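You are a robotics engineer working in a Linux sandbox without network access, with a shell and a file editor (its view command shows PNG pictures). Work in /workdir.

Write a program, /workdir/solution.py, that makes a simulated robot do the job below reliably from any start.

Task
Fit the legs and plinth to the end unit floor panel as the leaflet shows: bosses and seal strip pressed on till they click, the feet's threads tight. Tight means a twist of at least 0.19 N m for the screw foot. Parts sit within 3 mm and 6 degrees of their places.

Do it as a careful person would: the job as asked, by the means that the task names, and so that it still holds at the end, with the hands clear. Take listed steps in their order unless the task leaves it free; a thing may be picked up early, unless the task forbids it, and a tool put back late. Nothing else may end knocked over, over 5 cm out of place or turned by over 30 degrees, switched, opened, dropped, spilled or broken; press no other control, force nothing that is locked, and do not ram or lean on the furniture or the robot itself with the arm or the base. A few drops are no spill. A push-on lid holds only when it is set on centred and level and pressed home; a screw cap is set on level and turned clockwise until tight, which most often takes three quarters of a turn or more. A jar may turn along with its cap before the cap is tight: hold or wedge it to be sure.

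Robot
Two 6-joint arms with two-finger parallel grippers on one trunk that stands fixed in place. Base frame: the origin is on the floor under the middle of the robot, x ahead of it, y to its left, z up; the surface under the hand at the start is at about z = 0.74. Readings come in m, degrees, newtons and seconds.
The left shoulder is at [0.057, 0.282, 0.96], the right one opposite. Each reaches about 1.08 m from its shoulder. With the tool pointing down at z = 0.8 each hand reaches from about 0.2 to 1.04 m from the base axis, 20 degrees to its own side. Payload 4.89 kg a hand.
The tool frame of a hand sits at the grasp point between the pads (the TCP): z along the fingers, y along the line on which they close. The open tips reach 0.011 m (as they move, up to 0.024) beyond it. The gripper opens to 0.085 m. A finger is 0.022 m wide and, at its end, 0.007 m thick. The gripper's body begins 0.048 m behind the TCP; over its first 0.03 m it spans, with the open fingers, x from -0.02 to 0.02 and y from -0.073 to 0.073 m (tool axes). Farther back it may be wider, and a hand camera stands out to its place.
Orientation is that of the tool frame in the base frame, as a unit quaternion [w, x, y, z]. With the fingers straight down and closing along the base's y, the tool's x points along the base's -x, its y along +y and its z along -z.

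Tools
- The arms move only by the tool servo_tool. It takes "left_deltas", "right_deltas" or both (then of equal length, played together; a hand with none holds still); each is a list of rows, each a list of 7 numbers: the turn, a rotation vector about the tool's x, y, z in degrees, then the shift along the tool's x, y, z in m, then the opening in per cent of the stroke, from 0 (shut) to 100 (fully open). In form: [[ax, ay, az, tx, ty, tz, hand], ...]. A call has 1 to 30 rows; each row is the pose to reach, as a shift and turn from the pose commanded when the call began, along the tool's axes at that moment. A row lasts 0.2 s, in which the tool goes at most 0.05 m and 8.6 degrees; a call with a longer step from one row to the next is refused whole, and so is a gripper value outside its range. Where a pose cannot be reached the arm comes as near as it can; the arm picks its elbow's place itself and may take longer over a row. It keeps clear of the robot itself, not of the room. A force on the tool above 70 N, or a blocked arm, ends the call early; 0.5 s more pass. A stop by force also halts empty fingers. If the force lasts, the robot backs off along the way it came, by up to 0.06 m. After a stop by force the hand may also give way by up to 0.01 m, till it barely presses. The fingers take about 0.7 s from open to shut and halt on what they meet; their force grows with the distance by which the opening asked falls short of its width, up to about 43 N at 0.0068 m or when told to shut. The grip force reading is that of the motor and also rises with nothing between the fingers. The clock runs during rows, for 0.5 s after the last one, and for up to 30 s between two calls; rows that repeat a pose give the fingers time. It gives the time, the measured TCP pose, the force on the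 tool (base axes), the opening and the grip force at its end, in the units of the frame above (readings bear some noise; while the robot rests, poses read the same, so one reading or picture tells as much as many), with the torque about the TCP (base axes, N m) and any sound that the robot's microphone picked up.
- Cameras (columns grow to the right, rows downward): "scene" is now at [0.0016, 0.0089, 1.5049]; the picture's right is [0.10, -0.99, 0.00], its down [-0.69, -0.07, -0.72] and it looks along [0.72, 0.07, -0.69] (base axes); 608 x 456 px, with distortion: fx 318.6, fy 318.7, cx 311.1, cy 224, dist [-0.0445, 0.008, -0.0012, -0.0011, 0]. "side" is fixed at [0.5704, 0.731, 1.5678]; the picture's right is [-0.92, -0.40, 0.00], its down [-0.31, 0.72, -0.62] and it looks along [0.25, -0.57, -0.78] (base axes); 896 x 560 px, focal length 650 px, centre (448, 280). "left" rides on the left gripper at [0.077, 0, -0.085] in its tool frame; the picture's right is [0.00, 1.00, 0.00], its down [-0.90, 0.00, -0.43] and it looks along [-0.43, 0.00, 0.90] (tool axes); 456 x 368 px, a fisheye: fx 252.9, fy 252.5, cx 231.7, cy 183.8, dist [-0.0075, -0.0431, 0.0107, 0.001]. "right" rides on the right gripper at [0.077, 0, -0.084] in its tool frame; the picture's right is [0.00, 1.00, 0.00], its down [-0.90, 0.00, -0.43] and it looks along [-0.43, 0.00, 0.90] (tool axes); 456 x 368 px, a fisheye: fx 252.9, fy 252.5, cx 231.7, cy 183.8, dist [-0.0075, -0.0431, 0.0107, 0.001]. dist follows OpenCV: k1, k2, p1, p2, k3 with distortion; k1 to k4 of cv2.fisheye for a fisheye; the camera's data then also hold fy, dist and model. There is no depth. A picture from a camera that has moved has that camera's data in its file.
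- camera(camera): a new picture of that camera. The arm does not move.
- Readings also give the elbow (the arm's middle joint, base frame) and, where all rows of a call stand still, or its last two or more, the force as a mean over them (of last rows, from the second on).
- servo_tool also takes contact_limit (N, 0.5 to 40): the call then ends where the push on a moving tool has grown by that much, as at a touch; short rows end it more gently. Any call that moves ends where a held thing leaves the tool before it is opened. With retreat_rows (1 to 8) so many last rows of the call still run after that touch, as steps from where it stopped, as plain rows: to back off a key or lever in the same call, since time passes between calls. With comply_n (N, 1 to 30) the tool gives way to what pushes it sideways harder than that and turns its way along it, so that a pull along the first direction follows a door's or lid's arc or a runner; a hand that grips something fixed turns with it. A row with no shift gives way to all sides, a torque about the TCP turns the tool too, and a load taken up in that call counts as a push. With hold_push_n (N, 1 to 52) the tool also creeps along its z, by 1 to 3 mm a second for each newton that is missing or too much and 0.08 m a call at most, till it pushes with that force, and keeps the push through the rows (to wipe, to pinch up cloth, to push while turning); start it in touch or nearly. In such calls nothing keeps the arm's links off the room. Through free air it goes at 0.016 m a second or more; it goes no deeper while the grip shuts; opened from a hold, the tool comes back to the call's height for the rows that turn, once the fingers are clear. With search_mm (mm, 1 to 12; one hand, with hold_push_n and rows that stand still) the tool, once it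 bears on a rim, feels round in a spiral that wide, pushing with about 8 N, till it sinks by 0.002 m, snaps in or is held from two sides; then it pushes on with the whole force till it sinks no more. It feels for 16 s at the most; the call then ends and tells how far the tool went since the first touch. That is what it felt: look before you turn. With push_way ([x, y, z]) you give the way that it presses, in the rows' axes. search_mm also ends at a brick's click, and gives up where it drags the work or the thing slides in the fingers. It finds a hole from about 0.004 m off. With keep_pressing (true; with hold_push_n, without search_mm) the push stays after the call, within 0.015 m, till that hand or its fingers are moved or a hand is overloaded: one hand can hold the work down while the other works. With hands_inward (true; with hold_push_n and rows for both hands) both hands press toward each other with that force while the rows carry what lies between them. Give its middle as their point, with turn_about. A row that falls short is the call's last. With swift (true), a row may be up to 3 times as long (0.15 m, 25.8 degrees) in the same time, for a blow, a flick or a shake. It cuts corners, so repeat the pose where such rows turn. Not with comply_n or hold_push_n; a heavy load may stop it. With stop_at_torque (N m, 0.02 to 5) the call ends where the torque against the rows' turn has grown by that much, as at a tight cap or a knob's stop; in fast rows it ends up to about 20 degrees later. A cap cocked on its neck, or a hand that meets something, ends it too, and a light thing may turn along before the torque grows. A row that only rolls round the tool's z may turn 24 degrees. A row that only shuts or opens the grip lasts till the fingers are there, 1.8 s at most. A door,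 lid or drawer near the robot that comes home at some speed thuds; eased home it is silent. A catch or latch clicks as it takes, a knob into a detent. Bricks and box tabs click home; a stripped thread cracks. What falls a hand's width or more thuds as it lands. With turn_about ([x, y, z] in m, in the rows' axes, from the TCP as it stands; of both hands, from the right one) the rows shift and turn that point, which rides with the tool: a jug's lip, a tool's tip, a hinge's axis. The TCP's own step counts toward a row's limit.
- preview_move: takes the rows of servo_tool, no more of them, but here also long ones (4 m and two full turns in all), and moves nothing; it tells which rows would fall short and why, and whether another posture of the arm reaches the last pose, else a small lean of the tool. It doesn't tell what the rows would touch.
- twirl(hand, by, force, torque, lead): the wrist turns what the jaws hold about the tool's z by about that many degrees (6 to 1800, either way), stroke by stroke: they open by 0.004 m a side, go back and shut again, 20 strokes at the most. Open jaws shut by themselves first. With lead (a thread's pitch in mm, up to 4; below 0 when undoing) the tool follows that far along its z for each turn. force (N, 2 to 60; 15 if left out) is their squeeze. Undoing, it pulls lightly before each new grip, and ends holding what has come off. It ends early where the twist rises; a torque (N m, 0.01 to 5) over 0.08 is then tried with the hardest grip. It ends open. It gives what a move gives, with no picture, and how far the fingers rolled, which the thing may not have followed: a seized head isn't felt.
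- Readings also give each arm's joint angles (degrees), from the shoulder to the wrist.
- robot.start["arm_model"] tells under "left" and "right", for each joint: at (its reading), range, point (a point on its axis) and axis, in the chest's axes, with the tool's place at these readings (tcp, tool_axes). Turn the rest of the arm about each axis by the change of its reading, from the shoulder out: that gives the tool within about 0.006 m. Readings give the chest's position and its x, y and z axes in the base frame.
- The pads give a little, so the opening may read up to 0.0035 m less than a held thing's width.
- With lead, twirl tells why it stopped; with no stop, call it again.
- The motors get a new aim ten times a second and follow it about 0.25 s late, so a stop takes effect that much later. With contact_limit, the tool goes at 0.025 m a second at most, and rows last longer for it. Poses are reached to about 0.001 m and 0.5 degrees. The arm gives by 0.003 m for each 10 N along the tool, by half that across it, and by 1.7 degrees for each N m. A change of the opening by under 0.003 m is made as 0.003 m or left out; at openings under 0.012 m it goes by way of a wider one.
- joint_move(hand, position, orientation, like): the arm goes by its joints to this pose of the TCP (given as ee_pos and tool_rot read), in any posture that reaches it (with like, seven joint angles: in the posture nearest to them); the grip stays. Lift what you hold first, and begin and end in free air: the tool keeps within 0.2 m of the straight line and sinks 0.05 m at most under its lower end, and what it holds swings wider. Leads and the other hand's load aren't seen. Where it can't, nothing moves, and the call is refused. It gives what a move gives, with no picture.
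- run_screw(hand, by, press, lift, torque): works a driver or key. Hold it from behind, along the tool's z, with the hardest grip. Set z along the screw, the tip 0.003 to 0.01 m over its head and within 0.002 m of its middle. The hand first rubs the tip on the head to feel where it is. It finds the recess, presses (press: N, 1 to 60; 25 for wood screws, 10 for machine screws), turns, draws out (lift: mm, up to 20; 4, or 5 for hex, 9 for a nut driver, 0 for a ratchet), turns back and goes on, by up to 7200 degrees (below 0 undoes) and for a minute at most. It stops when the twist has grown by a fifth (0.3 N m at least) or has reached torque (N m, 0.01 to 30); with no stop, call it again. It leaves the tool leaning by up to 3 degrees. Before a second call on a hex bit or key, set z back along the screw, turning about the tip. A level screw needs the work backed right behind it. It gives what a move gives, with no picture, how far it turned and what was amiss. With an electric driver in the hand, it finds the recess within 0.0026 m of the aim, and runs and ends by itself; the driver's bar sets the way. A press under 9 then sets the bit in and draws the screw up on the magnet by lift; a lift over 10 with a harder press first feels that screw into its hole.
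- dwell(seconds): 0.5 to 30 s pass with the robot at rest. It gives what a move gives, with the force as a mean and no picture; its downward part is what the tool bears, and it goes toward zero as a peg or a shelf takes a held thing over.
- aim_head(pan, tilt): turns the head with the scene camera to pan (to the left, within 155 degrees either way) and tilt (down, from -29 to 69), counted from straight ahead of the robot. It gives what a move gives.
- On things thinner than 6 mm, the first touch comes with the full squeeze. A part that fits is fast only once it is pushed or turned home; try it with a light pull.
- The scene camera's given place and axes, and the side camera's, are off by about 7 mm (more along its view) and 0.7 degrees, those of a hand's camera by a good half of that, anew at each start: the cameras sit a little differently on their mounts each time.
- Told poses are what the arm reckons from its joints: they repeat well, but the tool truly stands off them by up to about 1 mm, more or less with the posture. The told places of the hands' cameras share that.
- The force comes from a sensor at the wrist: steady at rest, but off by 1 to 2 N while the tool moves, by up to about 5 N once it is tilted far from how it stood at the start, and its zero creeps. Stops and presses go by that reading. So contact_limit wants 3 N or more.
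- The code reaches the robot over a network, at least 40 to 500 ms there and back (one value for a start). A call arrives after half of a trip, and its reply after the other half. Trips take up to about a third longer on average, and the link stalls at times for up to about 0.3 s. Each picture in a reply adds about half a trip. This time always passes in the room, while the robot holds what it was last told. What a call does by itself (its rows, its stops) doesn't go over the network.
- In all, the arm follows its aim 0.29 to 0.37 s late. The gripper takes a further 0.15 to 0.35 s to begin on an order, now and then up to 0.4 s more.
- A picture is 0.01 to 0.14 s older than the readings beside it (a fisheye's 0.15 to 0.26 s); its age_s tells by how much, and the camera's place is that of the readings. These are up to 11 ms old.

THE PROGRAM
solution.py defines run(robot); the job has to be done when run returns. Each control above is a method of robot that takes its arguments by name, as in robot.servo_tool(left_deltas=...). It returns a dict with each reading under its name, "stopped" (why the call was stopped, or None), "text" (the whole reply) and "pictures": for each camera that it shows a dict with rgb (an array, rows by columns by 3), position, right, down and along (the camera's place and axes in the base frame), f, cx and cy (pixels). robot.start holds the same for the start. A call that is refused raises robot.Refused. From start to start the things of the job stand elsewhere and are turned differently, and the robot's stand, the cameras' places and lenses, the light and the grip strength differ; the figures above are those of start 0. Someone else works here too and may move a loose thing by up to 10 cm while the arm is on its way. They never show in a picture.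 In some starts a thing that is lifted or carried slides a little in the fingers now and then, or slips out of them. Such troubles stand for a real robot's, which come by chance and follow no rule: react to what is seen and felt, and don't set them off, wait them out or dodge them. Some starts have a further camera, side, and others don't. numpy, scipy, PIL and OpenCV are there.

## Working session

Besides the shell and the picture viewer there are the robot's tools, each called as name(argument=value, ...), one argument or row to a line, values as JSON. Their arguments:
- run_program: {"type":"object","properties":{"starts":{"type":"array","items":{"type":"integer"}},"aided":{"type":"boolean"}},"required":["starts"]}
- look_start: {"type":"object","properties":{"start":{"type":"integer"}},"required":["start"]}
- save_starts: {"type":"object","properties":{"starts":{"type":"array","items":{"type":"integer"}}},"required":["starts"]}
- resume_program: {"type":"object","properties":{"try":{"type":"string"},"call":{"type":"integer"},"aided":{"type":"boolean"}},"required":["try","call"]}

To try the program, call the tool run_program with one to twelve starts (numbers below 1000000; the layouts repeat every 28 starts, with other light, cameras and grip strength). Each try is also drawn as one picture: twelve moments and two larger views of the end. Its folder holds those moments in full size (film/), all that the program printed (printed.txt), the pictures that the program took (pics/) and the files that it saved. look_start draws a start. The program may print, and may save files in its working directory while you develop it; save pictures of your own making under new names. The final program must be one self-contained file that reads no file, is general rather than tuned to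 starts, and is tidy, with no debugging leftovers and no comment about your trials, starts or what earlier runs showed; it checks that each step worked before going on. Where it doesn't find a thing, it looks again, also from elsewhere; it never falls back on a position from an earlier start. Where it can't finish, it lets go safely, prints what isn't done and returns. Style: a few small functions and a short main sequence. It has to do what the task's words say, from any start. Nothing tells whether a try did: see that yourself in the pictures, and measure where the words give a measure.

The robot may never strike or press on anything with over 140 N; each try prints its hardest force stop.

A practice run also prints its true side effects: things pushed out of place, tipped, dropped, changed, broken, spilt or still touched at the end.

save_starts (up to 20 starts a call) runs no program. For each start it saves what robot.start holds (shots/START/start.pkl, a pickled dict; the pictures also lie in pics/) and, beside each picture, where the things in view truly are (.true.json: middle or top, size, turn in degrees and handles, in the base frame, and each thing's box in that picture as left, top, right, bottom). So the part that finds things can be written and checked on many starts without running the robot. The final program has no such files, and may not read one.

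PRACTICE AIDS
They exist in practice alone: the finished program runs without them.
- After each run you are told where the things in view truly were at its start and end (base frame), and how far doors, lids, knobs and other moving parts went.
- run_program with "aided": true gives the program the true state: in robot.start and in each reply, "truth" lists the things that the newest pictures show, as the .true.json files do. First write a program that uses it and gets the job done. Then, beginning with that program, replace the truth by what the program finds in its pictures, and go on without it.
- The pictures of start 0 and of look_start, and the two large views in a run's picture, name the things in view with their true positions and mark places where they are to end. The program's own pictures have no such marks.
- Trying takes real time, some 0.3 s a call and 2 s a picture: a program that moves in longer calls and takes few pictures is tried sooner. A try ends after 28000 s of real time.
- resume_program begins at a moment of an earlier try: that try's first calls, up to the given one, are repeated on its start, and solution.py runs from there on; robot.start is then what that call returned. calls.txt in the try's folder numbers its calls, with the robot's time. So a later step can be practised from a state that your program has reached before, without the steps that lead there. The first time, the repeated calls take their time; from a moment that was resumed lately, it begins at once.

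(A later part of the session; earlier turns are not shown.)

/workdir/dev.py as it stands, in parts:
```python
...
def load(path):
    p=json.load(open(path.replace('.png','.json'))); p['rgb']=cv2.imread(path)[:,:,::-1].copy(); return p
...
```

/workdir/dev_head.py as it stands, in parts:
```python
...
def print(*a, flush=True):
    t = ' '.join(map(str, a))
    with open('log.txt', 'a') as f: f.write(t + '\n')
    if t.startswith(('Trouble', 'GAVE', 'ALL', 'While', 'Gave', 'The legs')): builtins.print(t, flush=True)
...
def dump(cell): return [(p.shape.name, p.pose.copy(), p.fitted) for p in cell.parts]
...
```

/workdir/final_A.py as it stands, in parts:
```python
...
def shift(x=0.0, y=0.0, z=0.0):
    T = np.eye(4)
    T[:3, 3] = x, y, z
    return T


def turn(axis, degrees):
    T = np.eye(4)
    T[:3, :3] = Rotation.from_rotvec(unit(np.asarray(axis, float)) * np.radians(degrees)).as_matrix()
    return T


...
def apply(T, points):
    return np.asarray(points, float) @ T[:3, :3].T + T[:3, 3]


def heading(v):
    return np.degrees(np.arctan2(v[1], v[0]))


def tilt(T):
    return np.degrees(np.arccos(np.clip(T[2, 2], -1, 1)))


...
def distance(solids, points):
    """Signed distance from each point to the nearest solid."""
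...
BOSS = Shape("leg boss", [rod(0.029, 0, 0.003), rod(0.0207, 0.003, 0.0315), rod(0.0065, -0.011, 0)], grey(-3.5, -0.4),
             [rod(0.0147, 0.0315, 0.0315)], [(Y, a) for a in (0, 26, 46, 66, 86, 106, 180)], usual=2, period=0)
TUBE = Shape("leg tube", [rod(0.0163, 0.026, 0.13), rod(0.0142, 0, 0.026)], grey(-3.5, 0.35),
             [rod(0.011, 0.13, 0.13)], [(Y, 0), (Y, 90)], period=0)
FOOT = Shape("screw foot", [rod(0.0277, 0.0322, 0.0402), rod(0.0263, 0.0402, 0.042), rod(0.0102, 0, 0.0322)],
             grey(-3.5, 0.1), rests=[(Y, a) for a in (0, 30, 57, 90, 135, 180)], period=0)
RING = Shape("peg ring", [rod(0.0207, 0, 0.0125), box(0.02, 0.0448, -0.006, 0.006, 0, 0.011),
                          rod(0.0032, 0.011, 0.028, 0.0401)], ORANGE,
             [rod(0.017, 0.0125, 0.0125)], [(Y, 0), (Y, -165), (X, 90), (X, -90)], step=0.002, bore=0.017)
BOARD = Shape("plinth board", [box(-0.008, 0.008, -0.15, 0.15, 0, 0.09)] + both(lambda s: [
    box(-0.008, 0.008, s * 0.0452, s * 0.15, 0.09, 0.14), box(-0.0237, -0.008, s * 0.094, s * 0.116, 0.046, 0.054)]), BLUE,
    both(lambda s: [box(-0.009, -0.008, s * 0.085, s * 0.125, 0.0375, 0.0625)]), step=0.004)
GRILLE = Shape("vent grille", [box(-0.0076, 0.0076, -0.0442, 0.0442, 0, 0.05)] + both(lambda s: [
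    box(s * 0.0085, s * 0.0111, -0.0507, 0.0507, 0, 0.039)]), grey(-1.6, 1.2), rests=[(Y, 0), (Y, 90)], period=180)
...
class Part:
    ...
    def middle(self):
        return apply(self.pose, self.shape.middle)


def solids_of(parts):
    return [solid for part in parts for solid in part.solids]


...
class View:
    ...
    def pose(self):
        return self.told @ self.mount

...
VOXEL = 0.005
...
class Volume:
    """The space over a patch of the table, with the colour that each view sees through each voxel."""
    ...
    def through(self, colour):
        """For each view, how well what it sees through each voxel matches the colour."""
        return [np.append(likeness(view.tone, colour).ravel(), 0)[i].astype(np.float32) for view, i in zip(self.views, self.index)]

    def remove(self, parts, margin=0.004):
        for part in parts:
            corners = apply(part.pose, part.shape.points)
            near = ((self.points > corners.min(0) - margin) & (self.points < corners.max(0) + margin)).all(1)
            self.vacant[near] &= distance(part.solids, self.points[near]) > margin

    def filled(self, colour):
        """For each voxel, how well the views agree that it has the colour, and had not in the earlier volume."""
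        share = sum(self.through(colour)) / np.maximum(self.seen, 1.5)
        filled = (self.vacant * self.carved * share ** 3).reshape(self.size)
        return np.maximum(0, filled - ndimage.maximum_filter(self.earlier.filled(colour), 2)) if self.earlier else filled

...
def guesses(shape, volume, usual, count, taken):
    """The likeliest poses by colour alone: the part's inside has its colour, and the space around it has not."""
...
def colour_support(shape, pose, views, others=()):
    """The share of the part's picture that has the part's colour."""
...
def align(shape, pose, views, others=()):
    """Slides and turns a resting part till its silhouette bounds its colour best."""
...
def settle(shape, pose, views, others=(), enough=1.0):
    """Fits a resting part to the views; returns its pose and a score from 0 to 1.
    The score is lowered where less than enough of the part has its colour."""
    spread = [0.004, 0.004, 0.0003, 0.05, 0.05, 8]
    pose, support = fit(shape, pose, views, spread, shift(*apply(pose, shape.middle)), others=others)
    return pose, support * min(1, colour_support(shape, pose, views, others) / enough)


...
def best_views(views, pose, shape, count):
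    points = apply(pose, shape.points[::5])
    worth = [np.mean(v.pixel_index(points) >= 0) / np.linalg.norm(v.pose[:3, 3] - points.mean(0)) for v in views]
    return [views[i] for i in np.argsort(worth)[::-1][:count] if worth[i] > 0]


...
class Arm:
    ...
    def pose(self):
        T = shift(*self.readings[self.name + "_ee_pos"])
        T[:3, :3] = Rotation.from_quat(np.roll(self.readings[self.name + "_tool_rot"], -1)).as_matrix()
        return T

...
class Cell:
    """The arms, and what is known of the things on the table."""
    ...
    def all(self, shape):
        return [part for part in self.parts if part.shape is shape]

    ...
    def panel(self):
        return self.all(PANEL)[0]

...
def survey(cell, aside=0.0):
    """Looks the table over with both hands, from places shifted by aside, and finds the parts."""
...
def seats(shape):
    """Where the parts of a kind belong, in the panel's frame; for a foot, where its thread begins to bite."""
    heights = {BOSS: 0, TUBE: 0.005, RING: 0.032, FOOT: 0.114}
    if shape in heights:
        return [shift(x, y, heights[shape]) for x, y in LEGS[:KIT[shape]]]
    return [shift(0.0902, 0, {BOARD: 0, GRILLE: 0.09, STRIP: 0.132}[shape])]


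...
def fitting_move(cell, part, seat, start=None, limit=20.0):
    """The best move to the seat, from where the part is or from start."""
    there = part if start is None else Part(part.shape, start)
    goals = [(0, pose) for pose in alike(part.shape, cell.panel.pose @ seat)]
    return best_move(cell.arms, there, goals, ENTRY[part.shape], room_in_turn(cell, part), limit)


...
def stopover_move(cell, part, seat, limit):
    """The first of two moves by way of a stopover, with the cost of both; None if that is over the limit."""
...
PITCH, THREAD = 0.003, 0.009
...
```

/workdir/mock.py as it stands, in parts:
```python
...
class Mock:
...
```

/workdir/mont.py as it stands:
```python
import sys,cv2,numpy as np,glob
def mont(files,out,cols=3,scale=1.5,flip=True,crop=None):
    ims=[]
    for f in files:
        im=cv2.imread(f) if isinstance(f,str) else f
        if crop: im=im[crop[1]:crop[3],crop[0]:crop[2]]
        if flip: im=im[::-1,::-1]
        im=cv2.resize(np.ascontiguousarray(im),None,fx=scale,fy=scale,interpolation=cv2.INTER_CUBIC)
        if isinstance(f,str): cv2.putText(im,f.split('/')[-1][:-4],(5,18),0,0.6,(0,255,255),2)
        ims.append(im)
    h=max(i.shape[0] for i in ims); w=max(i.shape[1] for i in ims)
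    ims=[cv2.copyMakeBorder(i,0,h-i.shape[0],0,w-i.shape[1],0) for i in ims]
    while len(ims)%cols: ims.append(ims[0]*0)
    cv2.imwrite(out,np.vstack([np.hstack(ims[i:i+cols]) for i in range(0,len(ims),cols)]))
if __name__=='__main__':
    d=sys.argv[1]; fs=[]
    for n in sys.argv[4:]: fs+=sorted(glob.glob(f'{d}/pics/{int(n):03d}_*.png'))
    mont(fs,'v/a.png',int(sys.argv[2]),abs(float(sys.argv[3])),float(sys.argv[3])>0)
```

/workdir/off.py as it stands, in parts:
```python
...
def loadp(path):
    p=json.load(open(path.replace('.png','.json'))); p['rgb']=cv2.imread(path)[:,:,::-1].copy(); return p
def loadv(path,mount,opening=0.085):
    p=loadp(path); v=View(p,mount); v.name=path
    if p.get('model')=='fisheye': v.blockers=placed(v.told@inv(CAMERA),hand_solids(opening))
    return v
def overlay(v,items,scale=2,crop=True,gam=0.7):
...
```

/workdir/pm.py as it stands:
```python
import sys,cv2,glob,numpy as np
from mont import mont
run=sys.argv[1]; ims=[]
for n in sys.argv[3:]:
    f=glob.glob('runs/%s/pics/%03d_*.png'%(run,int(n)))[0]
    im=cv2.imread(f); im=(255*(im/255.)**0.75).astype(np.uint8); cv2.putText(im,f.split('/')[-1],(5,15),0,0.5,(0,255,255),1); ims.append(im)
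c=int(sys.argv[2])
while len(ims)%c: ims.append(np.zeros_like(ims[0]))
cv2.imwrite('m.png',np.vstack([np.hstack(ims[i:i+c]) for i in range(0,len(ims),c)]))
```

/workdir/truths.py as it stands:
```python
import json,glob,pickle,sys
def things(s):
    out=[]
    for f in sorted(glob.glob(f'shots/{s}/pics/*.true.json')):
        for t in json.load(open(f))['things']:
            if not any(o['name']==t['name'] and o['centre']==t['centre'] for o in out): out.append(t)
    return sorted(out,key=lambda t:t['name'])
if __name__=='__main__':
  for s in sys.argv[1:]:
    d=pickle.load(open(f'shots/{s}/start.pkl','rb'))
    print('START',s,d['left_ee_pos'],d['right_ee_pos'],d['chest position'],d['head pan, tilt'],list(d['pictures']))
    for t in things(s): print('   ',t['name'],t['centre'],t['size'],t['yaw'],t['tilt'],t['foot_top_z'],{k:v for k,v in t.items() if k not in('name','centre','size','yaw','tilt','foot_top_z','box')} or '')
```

View /workdir/m.png

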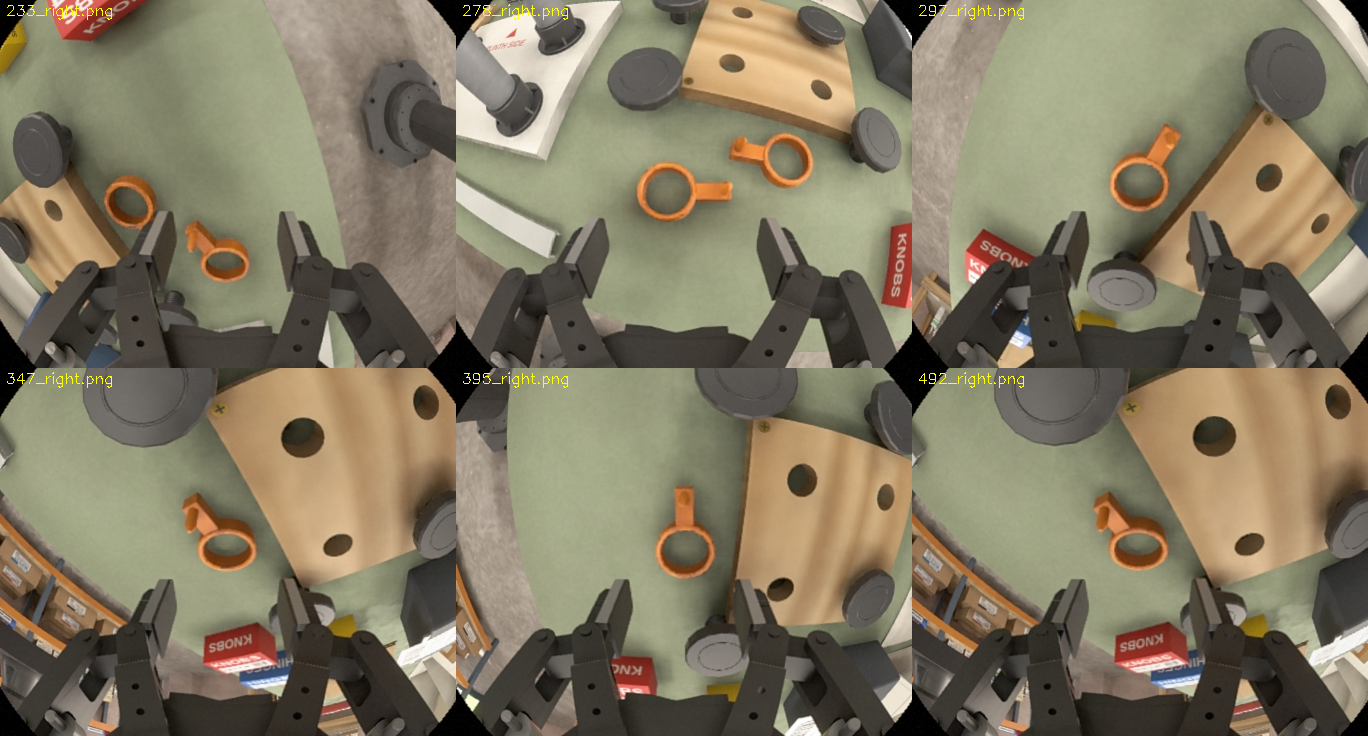

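```bash
cd /workdir; python3 pm.py 036_start211 4 262 268 277 318 325 334 341 348 353 397 404 680; cp m.png m1.png;  python3 pm.py 036_start211 4 716 719 724 767 810 853 047 051
```

```text
(no output)
```

View /workdir/m1.png

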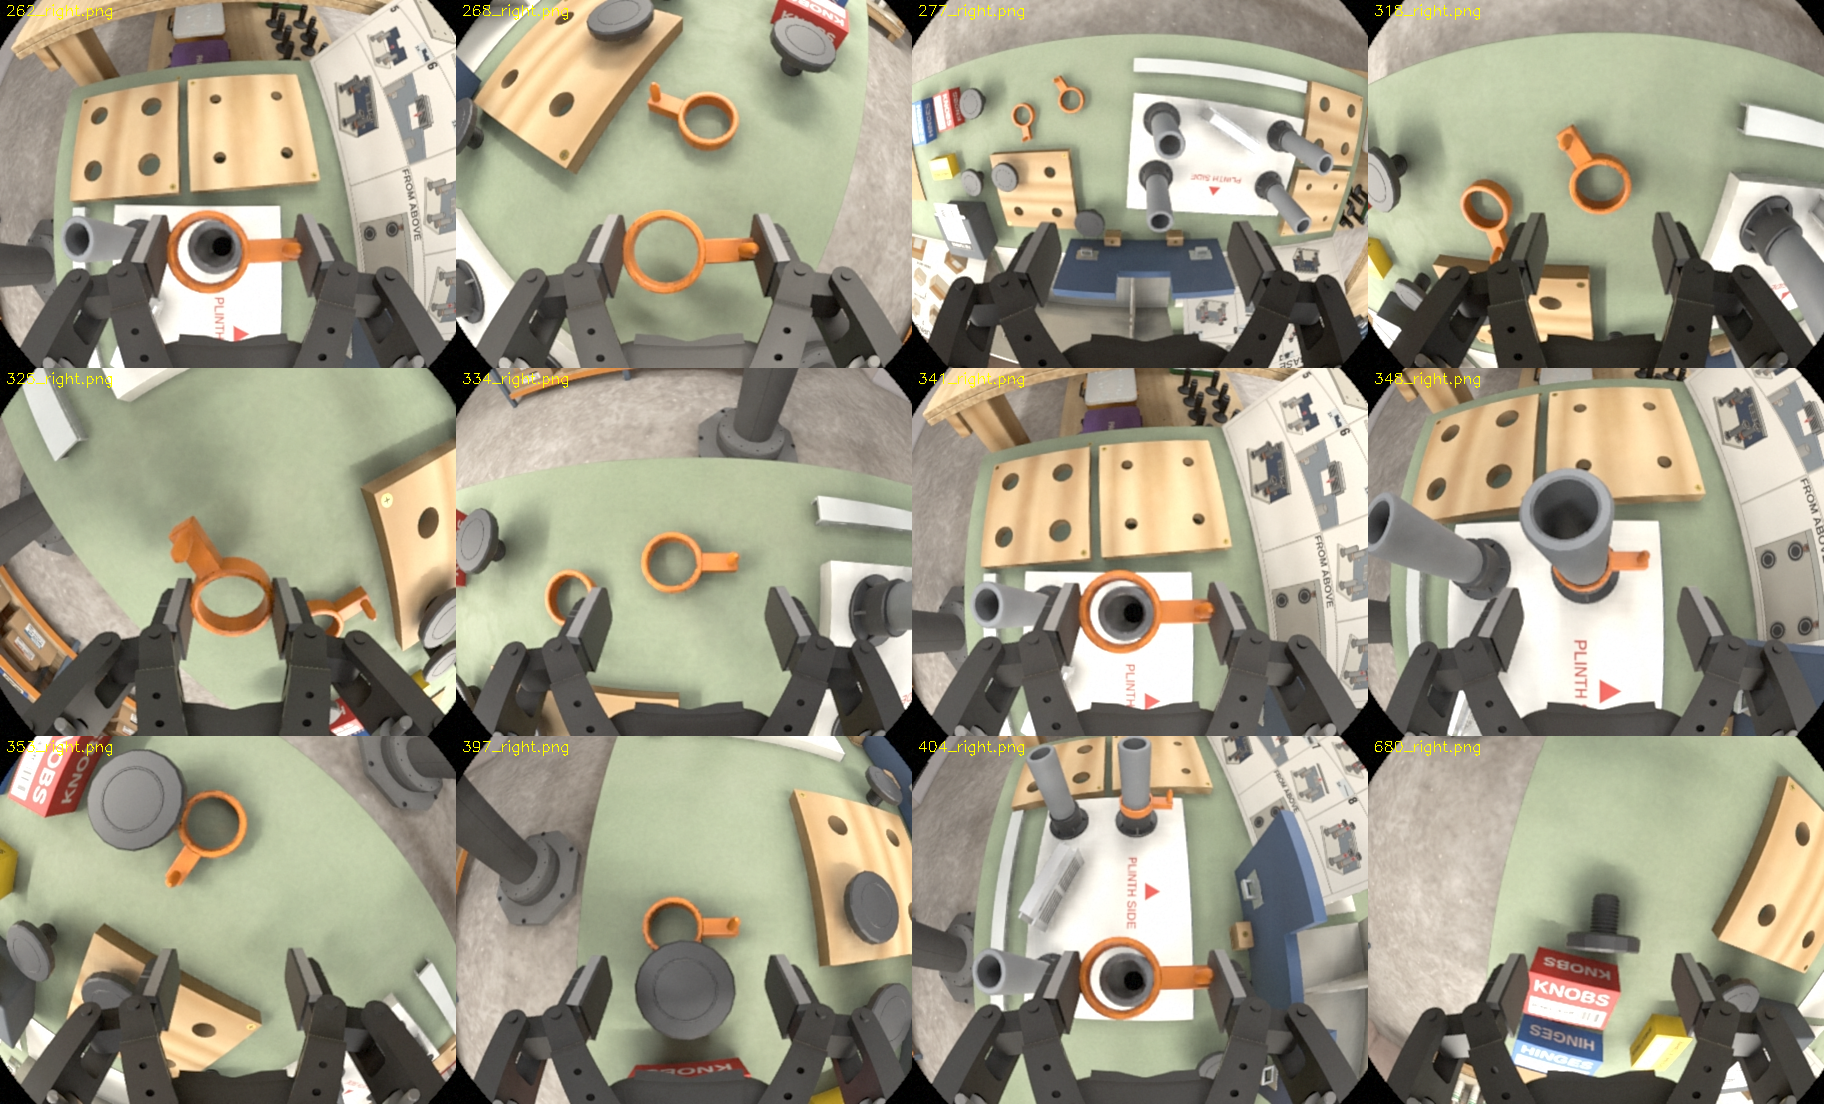

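View /workdir/m.png

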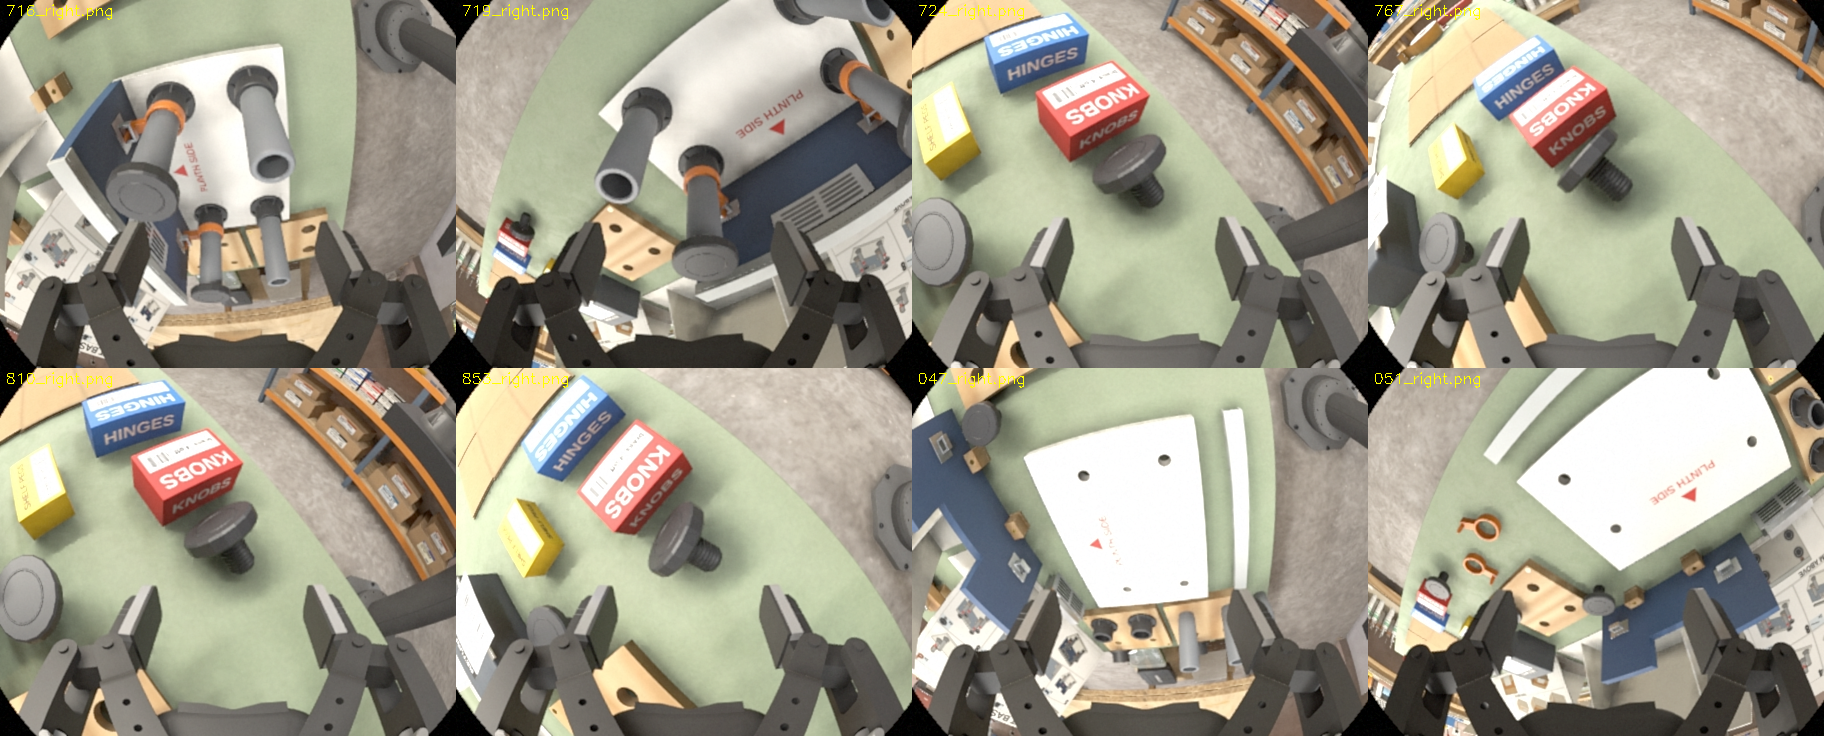

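```bash
cd /workdir; python3 pm.py 036_start212 4 010 018 022 067 071 161 169 172 176 181 184 432; cat t_find.py; cat mock.py
```

```text
from off import *
from truths import things
import time,re
NAMES={'end unit floor panel':PANEL,'leg boss':BOSS,'leg tube':TUBE,'screw foot':FOOT,'plinth peg ring':RING,'notched plinth board':BOARD,'plinth vent grille':GRILLE}
def report(parts,st):
    T=things(st)
    for sh in KIT:
        out=[]
        for q in parts:
            if q.shape is not sh: continue
            p=q.pose; m=apply(p,(sh.points.min(0)+sh.points.max(0))/2); tr=sorted([(np.linalg.norm(np.array(t['centre'])[:2]-m[:2]),t['yaw'],t['tilt']) for t in T if NAMES[t['name']] is sh] or [(1,0,0)])[0]
            out.append(f'{getattr(q,"score",0):.2f} '+(f'e{tr[0]*1000:.0f}'+(f' y{(heading(p[:3,0])-tr[1]-90+90)%180-90:.0f}' if sh.period else f' t{tilt(p):.0f}/{tr[2]}' if tr[2] or tilt(p)>3 else '') if tr[0]<.03 else f'({m[0]:.3f},{m[1]:.3f})'))
        print('  ',sh.name.split()[-1],' | '.join(out),'MISSING' if len(out)<KIT[sh] else '',end=';')
    print()
def survey_views(run):
    sf=sorted(glob.glob('runs/%s/state_*.pkl'%run),key=lambda f:int(re.findall(r'(\d+)\.pkl',f)[0]))[0]
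    cell=statecell(sf); mounts={a.name:a.mount for a in cell.arms}
    fs=[f for f in sorted(glob.glob('runs/%s/pics/*_[lr]*t.png'%run),key=lambda f:int(f.split('/')[-1].split('_')[0])) if int(f.split('/')[-1].split('_')[0])>0][:12]
    return cell,[loadv(f,mounts[f.split('_')[-1][:-4]]) for f in fs]
if __name__=='__main__':
  for run in sys.argv[1:]:
    cell,views=survey_views(run); cell.parts=cell.parts[:1]; cell.furniture=UNKNOWN_FURNITURE; t0=time.time()
    find_parts(cell,views); print(run,round(time.time()-t0),end=' '); report(cell.parts,int(run.split('start')[1])%28)
import pickle,numpy as np
from scipy.spatial.transform import Rotation as Rot
from truths import things
class Mock:
    class Refused(Exception): pass
    def __init__(s,n):
        s.start=pickle.load(open(f'/workdir/shots/{n}/start.pkl','rb')); s.start['truth']=things(n); s.d=dict(s.start); s.calls=0
    def servo_tool(s,**k):
        s.calls+=1
        for h in('left','right'):
            rows=k.get(h+'_deltas')
            if rows is None: continue
            assert 1<=len(rows)<=30
            r=np.array([[0]*7]+rows); R=Rot.from_rotvec(r[:,:3],degrees=True)
            assert np.linalg.norm(np.diff(r[:,3:6],axis=0),axis=1).max()<=0.05,np.linalg.norm(np.diff(r[:,3:6],axis=0),axis=1).max()
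            assert np.degrees((R[:-1].inv()*R[1:]).magnitude()).max()<=8.6,np.degrees((R[:-1].inv()*R[1:]).magnitude()).max()
            R0=Rot.from_quat(np.roll(s.d[h+'_tool_rot'],-1))
            s.d[h+'_ee_pos']=list(np.array(s.d[h+'_ee_pos'])+R0.apply(r[-1,3:6])); s.d[h+'_tool_rot']=list(np.roll((R0*R[-1]).as_quat(),1))
            s.d[h+'_gripper_width']=r[-1,6]*0.00085; s.d['time_s']=round(s.d['time_s']+0.2*len(rows)+0.8,1)
        return dict(s.d)
    def camera(s,camera): return dict(s.d)
```

View /workdir/m.png

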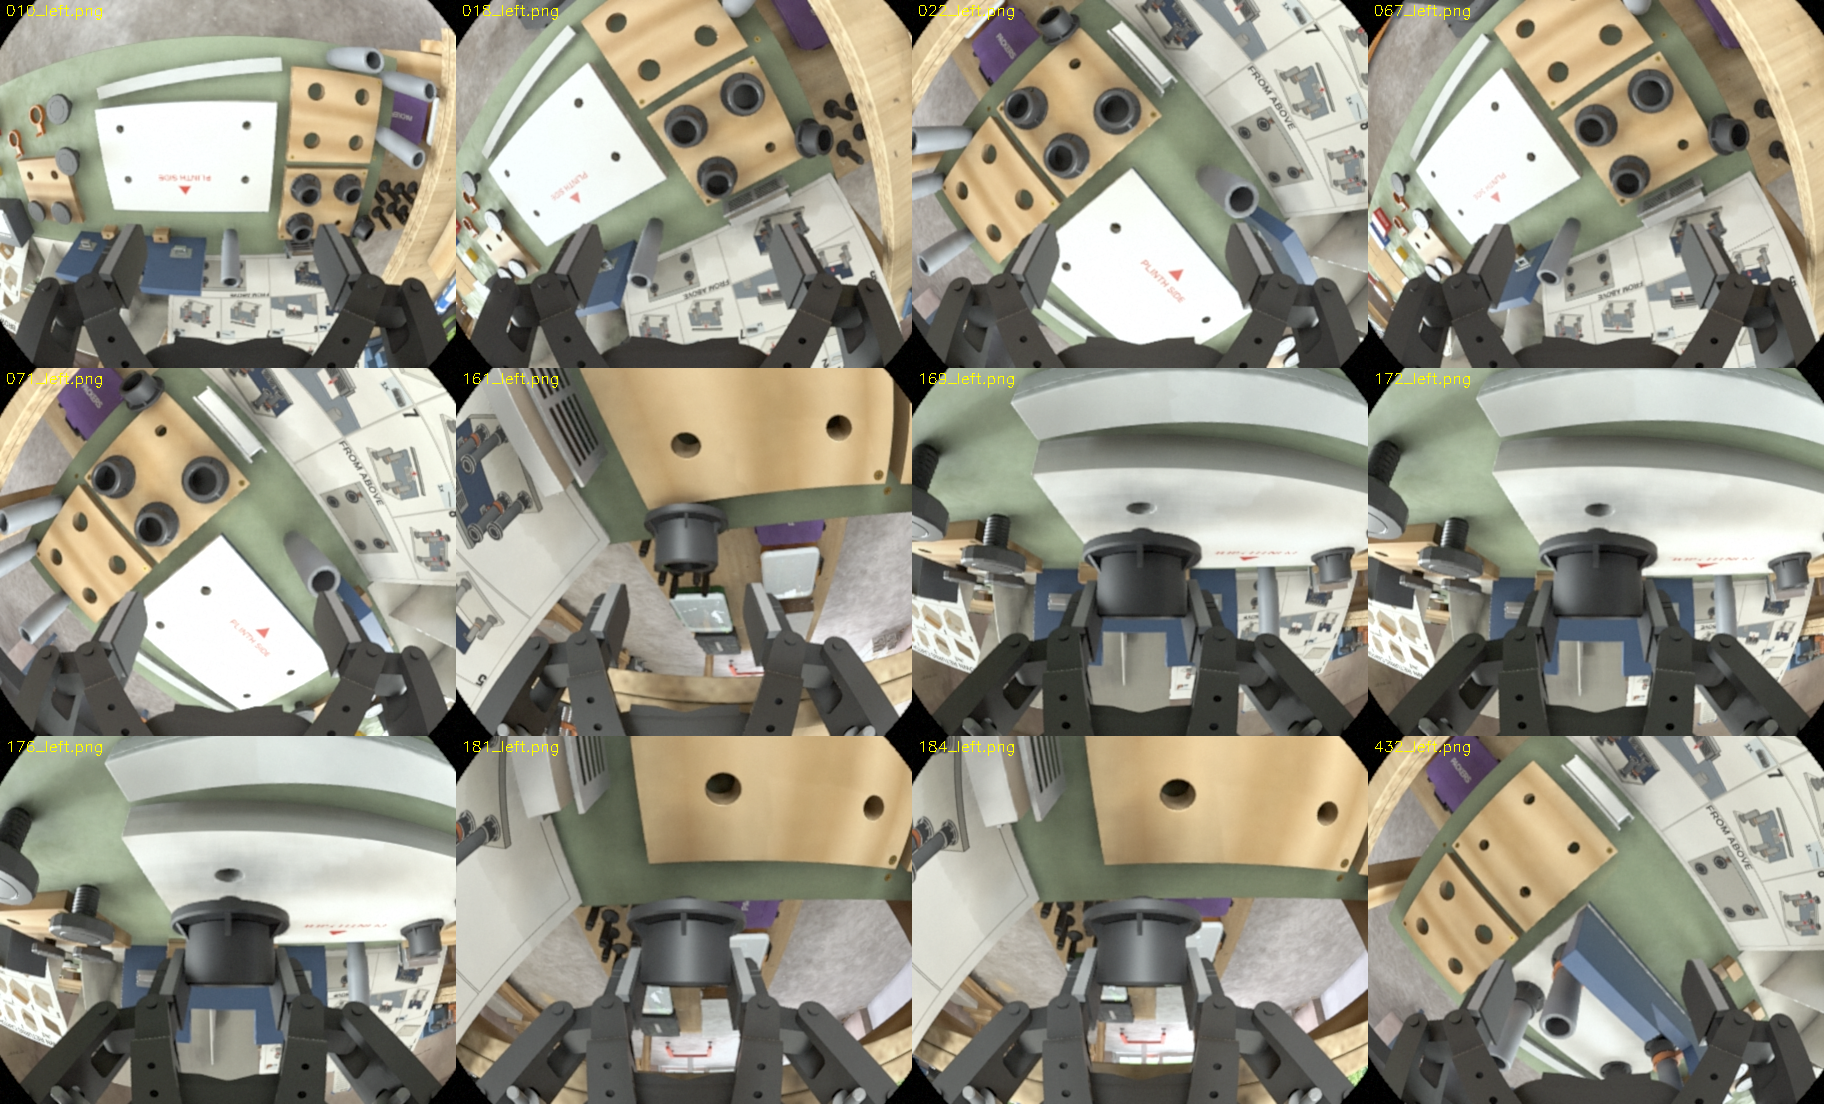

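```bash
cd /workdir; cat > rp.py <<'EOF'
from off import *
import time, re, os, builtins
from mock import Mock
def log(*a):
    if VERB[0]: print(*['[%s]' % ' '.join('%.1f' % v for v in x) if isinstance(x, np.ndarray) else x for x in a], flush=True)
VERB=[True]
import off; off.log=log
def pics(run):
    fs=[f for f in glob.glob('runs/%s/pics/*_[lr]*t.png'%run) if not f.split('/')[-1].startswith('000')]
    return sorted(fs,key=lambda f:int(f.split('/')[-1].split('_')[0]))
def num(f): return int(f.split('/')[-1].split('_')[0])
def hand(f): return f.split('_')[-1][:-4]
def survey_starts(run):
    fs=pics(run); h=''.join(hand(f)[0] for f in fs)
    return [i for i in range(len(fs)) if h[i:i+12]=='rllllllrrrrr' and abs(loadp(fs[i])['position'][2]-1.14)<0.01]
def newcell(run):
    return Cell(Mock(int(run.split('start')[1])%28))
def do_survey(cell,run,k):
    fs=pics(run); i=survey_starts(run)[k]; it=iter(fs[i:i+12])
    def look_from(self,arm,eye,target,way):
        f=next(it); assert hand(f)==arm.name; v=loadv(f,arm.mount); cell.lastviews.append(v); return [v]
    cell.lastviews=[]; old=Cell.look_from; Cell.look_from=look_from
    try: survey(cell)
    finally: Cell.look_from=old
    return cell.lastviews
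def getv(cell,run,n,opening=0.085):
    f=[f for f in pics(run) if num(f)==n][0]
    return loadv(f,cell.arms[hand(f)=='right'].mount,opening)
def mark(cell,shape,count,keep=()):
    """so many parts of a kind are fitted; keep: xy of those that stay loose"""
    loose=[p for p in cell.all(shape) if not p.fitted and all(np.linalg.norm(p.middle[:2]-k)>0.02 for k in keep)]
    for p,seat in zip(loose,seats(shape)[sum(q.fitted for q in cell.all(shape)):count]):
        p.pose=cell.panel.pose@(shift(z=-THREAD)@seat if shape is FOOT else seat); p.fitted=True
def show(cell):
    for p in cell.parts: print('  ',p.shape.name,(1000*p.middle).round(),'tilt %d head %d'%(tilt(p.pose),heading(p.pose[:3,0])),'fitted'*p.fitted,'astray'*p.astray)
EOF
export OMP_NUM_THREADS=1; cat > r1.py <<'EOF'
from rp import *
run='036_start212'; print([num(pics(run)[i]) for i in survey_starts(run)])
cell=newcell(run); t0=time.time(); do_survey(cell,run,0); print(time.time()-t0); show(cell)
EOF
python3 r1.py
```

```text
[5, 55, 194, 419, 459, 498, 538]
  found floor panel 0.63 [804.5 70.7 758.7] 0
  found plinth board 0.72 [983.1 -50.1 746.6] 0
  found leg boss 0.79 [853.8 283.6 758.2] 0
  found leg tube 0.79 [746.7 421.4 740.0] 0
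  found leg tube 0.76 [623.9 316.4 740.1] 0
  found leg tube 0.74 [969.9 149.3 740.1] 0
  found screw foot 0.76 [688.9 -148.0 740.7] 0
  found leg boss 0.74 [854.0 367.6 758.0] 0
  found screw foot 0.73 [787.8 -151.1 740.8] 0
  found leg tube 0.72 [643.8 420.2 740.1] 0
  found screw foot 0.76 [906.4 -213.1 740.3] 0
  found leg boss 0.73 [936.0 284.0 758.2] 0
  found screw foot 0.77 [906.2 -297.6 740.5] 0
  found peg ring 0.82 [735.7 -334.8 740.7] 0
  found peg ring 0.80 [694.1 -237.7 740.8] 0
  found leg boss 0.65 [953.4 425.3 752.8] 26
  found seal strip 0.81 [660.3 77.8 740.0] 0
71.66200971603394
   floor panel [804.  70. 749.] tilt 0 head 0  
   plinth board [983. -50. 814.] tilt 0 head 0  
   leg boss [854. 284. 768.] tilt 0 head 2  
   leg tube [747. 421. 806.] tilt 0 head -1  
   leg tube [624. 316. 806.] tilt 0 head -1  
   leg tube [970. 149. 806.] tilt 0 head 3  
   screw foot [ 689. -148.  774.] tilt 0 head 4  
   leg boss [854. 368. 768.] tilt 0 head 5  
   screw foot [ 788. -151.  774.] tilt 0 head 2  
   leg tube [644. 420. 806.] tilt 0 head -3  
   screw foot [ 906. -213.  773.] tilt 0 head 0  
   leg boss [936. 284. 768.] tilt 0 head 2  
   screw foot [ 906. -298.  774.] tilt 0 head 4  
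   peg ring [ 745. -331.  748.] tilt 0 head 19  
   peg ring [ 704. -236.  748.] tilt 0 head 10  
   leg boss [954. 430. 762.] tilt 25 head 87  
   seal strip [660.  78. 747.] tilt 0 head 6  
```

```bash
cd /workdir; export OMP_NUM_THREADS=1; cat > r2.py <<'EOF'
from rp import *
VERB[0]=False
run='036_start212'
cell=newcell(run); views=do_survey(cell,run,0)
pickle.dump((cell.parts and [(p.shape.name,p.pose) for p in cell.parts],[a.mount for a in cell.arms]),open('c212.pkl','wb'))
y=cell.panel.pose[1,3]; vol=Volume(views,(0.58, y - 0.5), (1.05, y + 0.44)); vol.remove(cell.parts); others=solids_of(cell.parts)
true=shift(1.001,0.314,0.74)@turn(Z,-1)
vs=best_views(views,true,GRILLE,4); print([v.name[-12:] for v in vs])
print('true',colour_support(GRILLE,true,vs,others),settle(GRILLE,true,vs,others)[1],[round(settle(GRILLE,true,[v],others)[1],2) for v in vs], np.mean(distance(cell.furniture, apply(true,GRILLE.inside))<0))
for g in guesses(GRILLE,vol,True,9,others+cell.furniture):
    v=best_views(views,g,GRILLE,4); p,s=settle(GRILLE,align(GRILLE,g,v,others),v,others)
    print((1000*g[:3,3]).round(),round(heading(g[:3,0])),'col %.2f'%colour_support(GRILLE,g,v,others),(1000*p[:3,3]).round(),'%.2f'%s)
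f=vol.filled(GRILLE.colour); i=np.round((apply(true,GRILLE.inside)-vol.origin)/VOXEL).astype(int); print('filled',f[tuple(i.T)].mean(),'carved',vol.carved.reshape(vol.size)[tuple(i.T)].mean(),'seen',vol.seen.reshape(vol.size)[tuple(i.T)].mean())
for v,t,ix in zip(views,vol.through(GRILLE.colour),vol.index): print(v.name[-13:],t.reshape(vol.size)[tuple(i.T)].mean().round(2),(ix.reshape(vol.size)[tuple(i.T)]>=0).mean().round(2))
mont([overlay(v,[(GRILLE,true)],5) for v in vs],'m.png',4,1,False)
EOF
python3 r2.py
```

```text
['022_left.png', '018_left.png', '030_left.png', '014_left.png']
true 0.80178434 0.5473208960370096 [np.float64(0.77), np.float64(0.64), np.float64(0.39), np.float64(0.39)] 0.0
[ 590. -200.  740.] 0 col 0.83 [ 590. -206.  740.] 0.31
[ 585. -200.  740.] 165 col 0.83 [ 590. -206.  740.] 0.31
[ 590. -280.  740.] 0 col 0.78 [ 591. -280.  740.] 0.29
[ 585. -290.  740.] 165 col 0.76 [ 591. -294.  740.] 0.28
[ 935. -415.  740.] 60 col 0.99 [ 941. -411.  740.] 0.33
[ 925. -420.  740.] 30 col 0.98 [ 924. -432.  740.] 0.36
[ 990. -405.  740.] 60 col 0.98 [ 984. -403.  740.] 0.34
[ 980. -415.  740.] 30 col 0.98 [ 968. -404.  740.] 0.25
[1005.  315.  740.] 0 col 0.81 [1000.  315.  740.] 0.55
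[1005.  310.  740.] 165 col 0.81 [1000.  315.  740.] 0.56
[670. 195. 740.] 150 col 0.30 [668. 203. 740.] 0.08
[680. 185. 740.] 105 col 0.44 [688. 191. 740.] 0.10
[670. 180. 740.] 150 col 0.30 [666. 184. 740.] 0.10
[660. 170. 740.] 15 col 0.66 [652. 159. 740.] 0.32
[ 940. -345.  740.] 30 col 0.64 [ 937. -343.  740.] 0.19
[ 930. -335.  740.] 60 col 0.36 [ 927. -325.  740.] 0.12
[780. 450. 740.] 90 col 0.23 [790. 440. 740.] 0.04
[775. 440. 740.] 60 col 0.24 [786. 446. 740.] 0.07
filled 0.29385102 carved 0.62191486 seen 7.5555553
005_right.png 0.64 1.0
/010_left.png 0.47 0.57
/014_left.png 0.68 1.0
/018_left.png 0.88 1.0
/022_left.png 0.97 1.0
/025_left.png 0.58 0.64
/030_left.png 0.68 1.0
035_right.png 0.23 0.34
039_right.png 0.0 0.0
043_right.png 0.0 0.0
047_right.png 0.64 1.0
051_right.png 0.0 0.0
```

View /workdir/m.png

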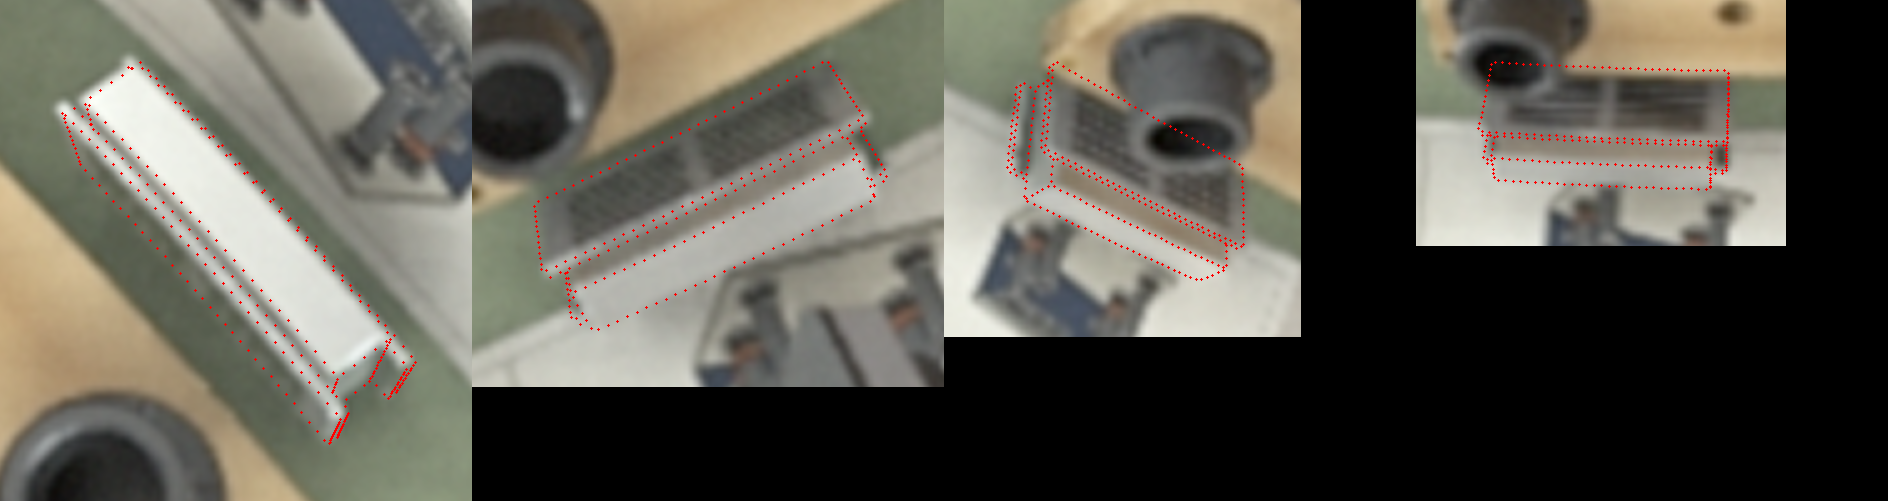

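```bash
cd /workdir; export OMP_NUM_THREADS=1; cat > r3.py <<'EOF'
from rp import *
VERB[0]=False
run='036_start212'
cell=newcell(run); do_survey(cell,run,0); VERB[0]=True
views=do_survey(cell,run,1); print(bool(cell.complete), len(cell.parts))
g=cell.all(GRILLE)
if g:
    g=g[0]; print(g.pose)
    t0=time.time(); print(fitting_move(cell,g,seats(GRILLE)[0]), time.time()-t0)
    m=stopover_move(cell,g,seats(GRILLE)[0],20); print(m and (m.cost,m.arm.name,180-tilt(m.start@m.grip.pose)), time.time()-t0)
    cell.complete=None
    pickle.dump(dict(parts=[(p.shape.name,p.pose) for p in cell.parts],mounts=[a.mount for a in cell.arms],clutter=cell.clutter,furniture=[tuple(s) for s in cell.furniture]),open('c212.pkl','wb'))
EOF
python3 r3.py | grep -v "still there"
```

```text
  found vent grille 0.69 [1000.1 315.1 739.7] 0
True 18
[[-0.9996 -0.0273 -0.0002  1.0001]
 [ 0.0273 -0.9996  0.      0.3151]
 [-0.0002  0.      1.      0.7397]
 [ 0.      0.      0.      1.    ]]
Move(cost=np.float64(8.877999419760748), arm=<off.Arm object at 0x7f7c1fe102f0>, part=<off.Part object at 0x7f7c1fde7d20>, grip=Grip(pose=array([[-0.    , -1.    , -0.    ,  0.    ],
       [-0.9848,  0.    , -0.1736,  0.0272],
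       [ 0.1736,  0.    , -0.9848,  0.0458],
       [ 0.    ,  0.    ,  0.    ,  1.    ]]), width=0.022, spare=0.022, cost=1.4111111111111112), start=array([[ 0.9844,  0.0273, -0.1738,  1.0053],
       [-0.0268,  0.9996,  0.0047,  0.3149],
       [ 0.1738, -0.    ,  0.9848,  0.7401],
       [ 0.    ,  0.    ,  0.    ,  1.    ]]), goal=array([[ 1.    ,  0.0063, -0.0008,  0.894 ],
       [-0.0063,  1.    , -0.0001,  0.0695],
       [ 0.0008,  0.0001,  1.    ,  0.848 ],
       [ 0.    ,  0.    ,  0.    ,  1.    ]])) 0.9124112129211426
(np.float64(9.153415318031527), 'left', np.float64(14.11336116773981)) 27.807978868484497
```

```bash
cd /workdir; export OMP_NUM_THREADS=1; cat > r3.py <<'EOF'
from rp import *
VERB[0]=False
run='036_start212'
cell=newcell(run); do_survey(cell,run,0); do_survey(cell,run,1); VERB[0]=True
mark(cell,BOSS,3,[(0.954,0.43)])
do_survey(cell,run,2)
def plan():
  for g in cell.all(GRILLE):
    print(1000*g.pose[:3,3],tilt(g.pose),g.astray)
    t0=time.time(); m=fitting_move(cell,g,seats(GRILLE)[0]); print(m and m.cost, time.time()-t0)
plan()
for s,n in ((BOSS,4),(TUBE,4),(RING,2),(BOARD,1)): mark(cell,s,n)
plan()
do_survey(cell,run,3); plan()
EOF
python3 r3.py
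```

```text
panel still there? 0.76 [0.2 0.2 -0.1 0.0 -0.0 0.1]
  still there? plinth board 0.70
  still there? leg tube 0.75
  still there? leg tube 0.77
  still there? leg tube 0.74
  still there? screw foot 0.78
  still there? screw foot 0.76
  still there? leg tube 0.75
  still there? screw foot 0.75
  still there? screw foot 0.77
  still there? peg ring 0.81
  still there? peg ring 0.83
  still there? leg boss 0.63
  still there? seal strip 0.85
  still there? vent grille 0.67
[1000.348   315.3393  739.5606] 0.012319286825063757 False
8.596822121423635 0.9242427349090576
[1000.348   315.3393  739.5606] 0.012319286825063757 False
8.596822121423635 0.8988766670227051
panel still there? 0.67 [1.5 0.2 0.0 0.0 -0.0 -0.1]
  still there? screw foot 0.76
  still there? screw foot 0.76
  still there? screw foot 0.75
  still there? screw foot 0.77
  still there? seal strip 0.85
  still there? vent grille 0.63
[1000.2331  315.4777  739.5329] 0.012443609539883226 False
8.657617948893828 0.8978123664855957
```

```bash
cd /workdir; awk '{d=$2-p; if (d>6) print $1, $2, $4, "dt", d; p=$2}' runs/036_start212/calls.txt | tr '\n' ';'; echo; sed -n '405,422p' runs/036_start212/calls.txt; python3 - <<'EOF'
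import pickle
for n in (0,5,16,20):
    s=pickle.load(open(f'shots/{n}/start.pkl','rb')); print(s['chest position'], s['arm_model']['left']['point'][0])
EOF
```

```text
9 21.0 servo_tool dt 7.7;40 105.8 servo_tool dt 32.6;78 205.1 servo_tool dt 34.1;131 312.8 servo_tool dt 9.9;138 330.0 servo_tool dt 7.5;148 353.2 servo_tool dt 10.8;198 474.4 servo_tool dt 34.2;207 497.1 servo_tool dt 7.2;316 719.0 servo_tool dt 17.1;317 726.5 servo_tool dt 7.5;325 743.5 servo_tool dt 6.6;333 762.3 servo_tool dt 7.9;341 784.4 servo_tool dt 9.1;353 814.8 servo_tool dt 7.2;408 944.8 servo_tool dt 32.6;446 1040.4 servo_tool dt 32.6;484 1135.8 servo_tool dt 32.6;522 1234.6 servo_tool dt 34.2;
405 910.8 s servo_tool
406 912.0 s dwell
407 912.2 s camera
408 944.8 s servo_tool
409 946.0 s dwell
410 946.3 s camera
411 949.6 s servo_tool
412 952.7 s servo_tool
413 954.0 s dwell
414 954.2 s camera
415 956.5 s servo_tool
416 957.8 s dwell
417 958.0 s camera
418 960.3 s servo_tool
419 961.5 s dwell
420 961.8 s camera
421 966.3 s servo_tool
422 967.5 s dwell
[0.0, -0.0, 0.96] [0.06, 0.42, 0.0]
[-0.0, 0.0001, 0.96] [0.06, 0.42, 0.0]
[-0.0, -0.0002, 0.9599] [0.06, 0.42, 0.0]
[0.0001, 0.0, 0.9601] [0.06, 0.42, 0.0]
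```

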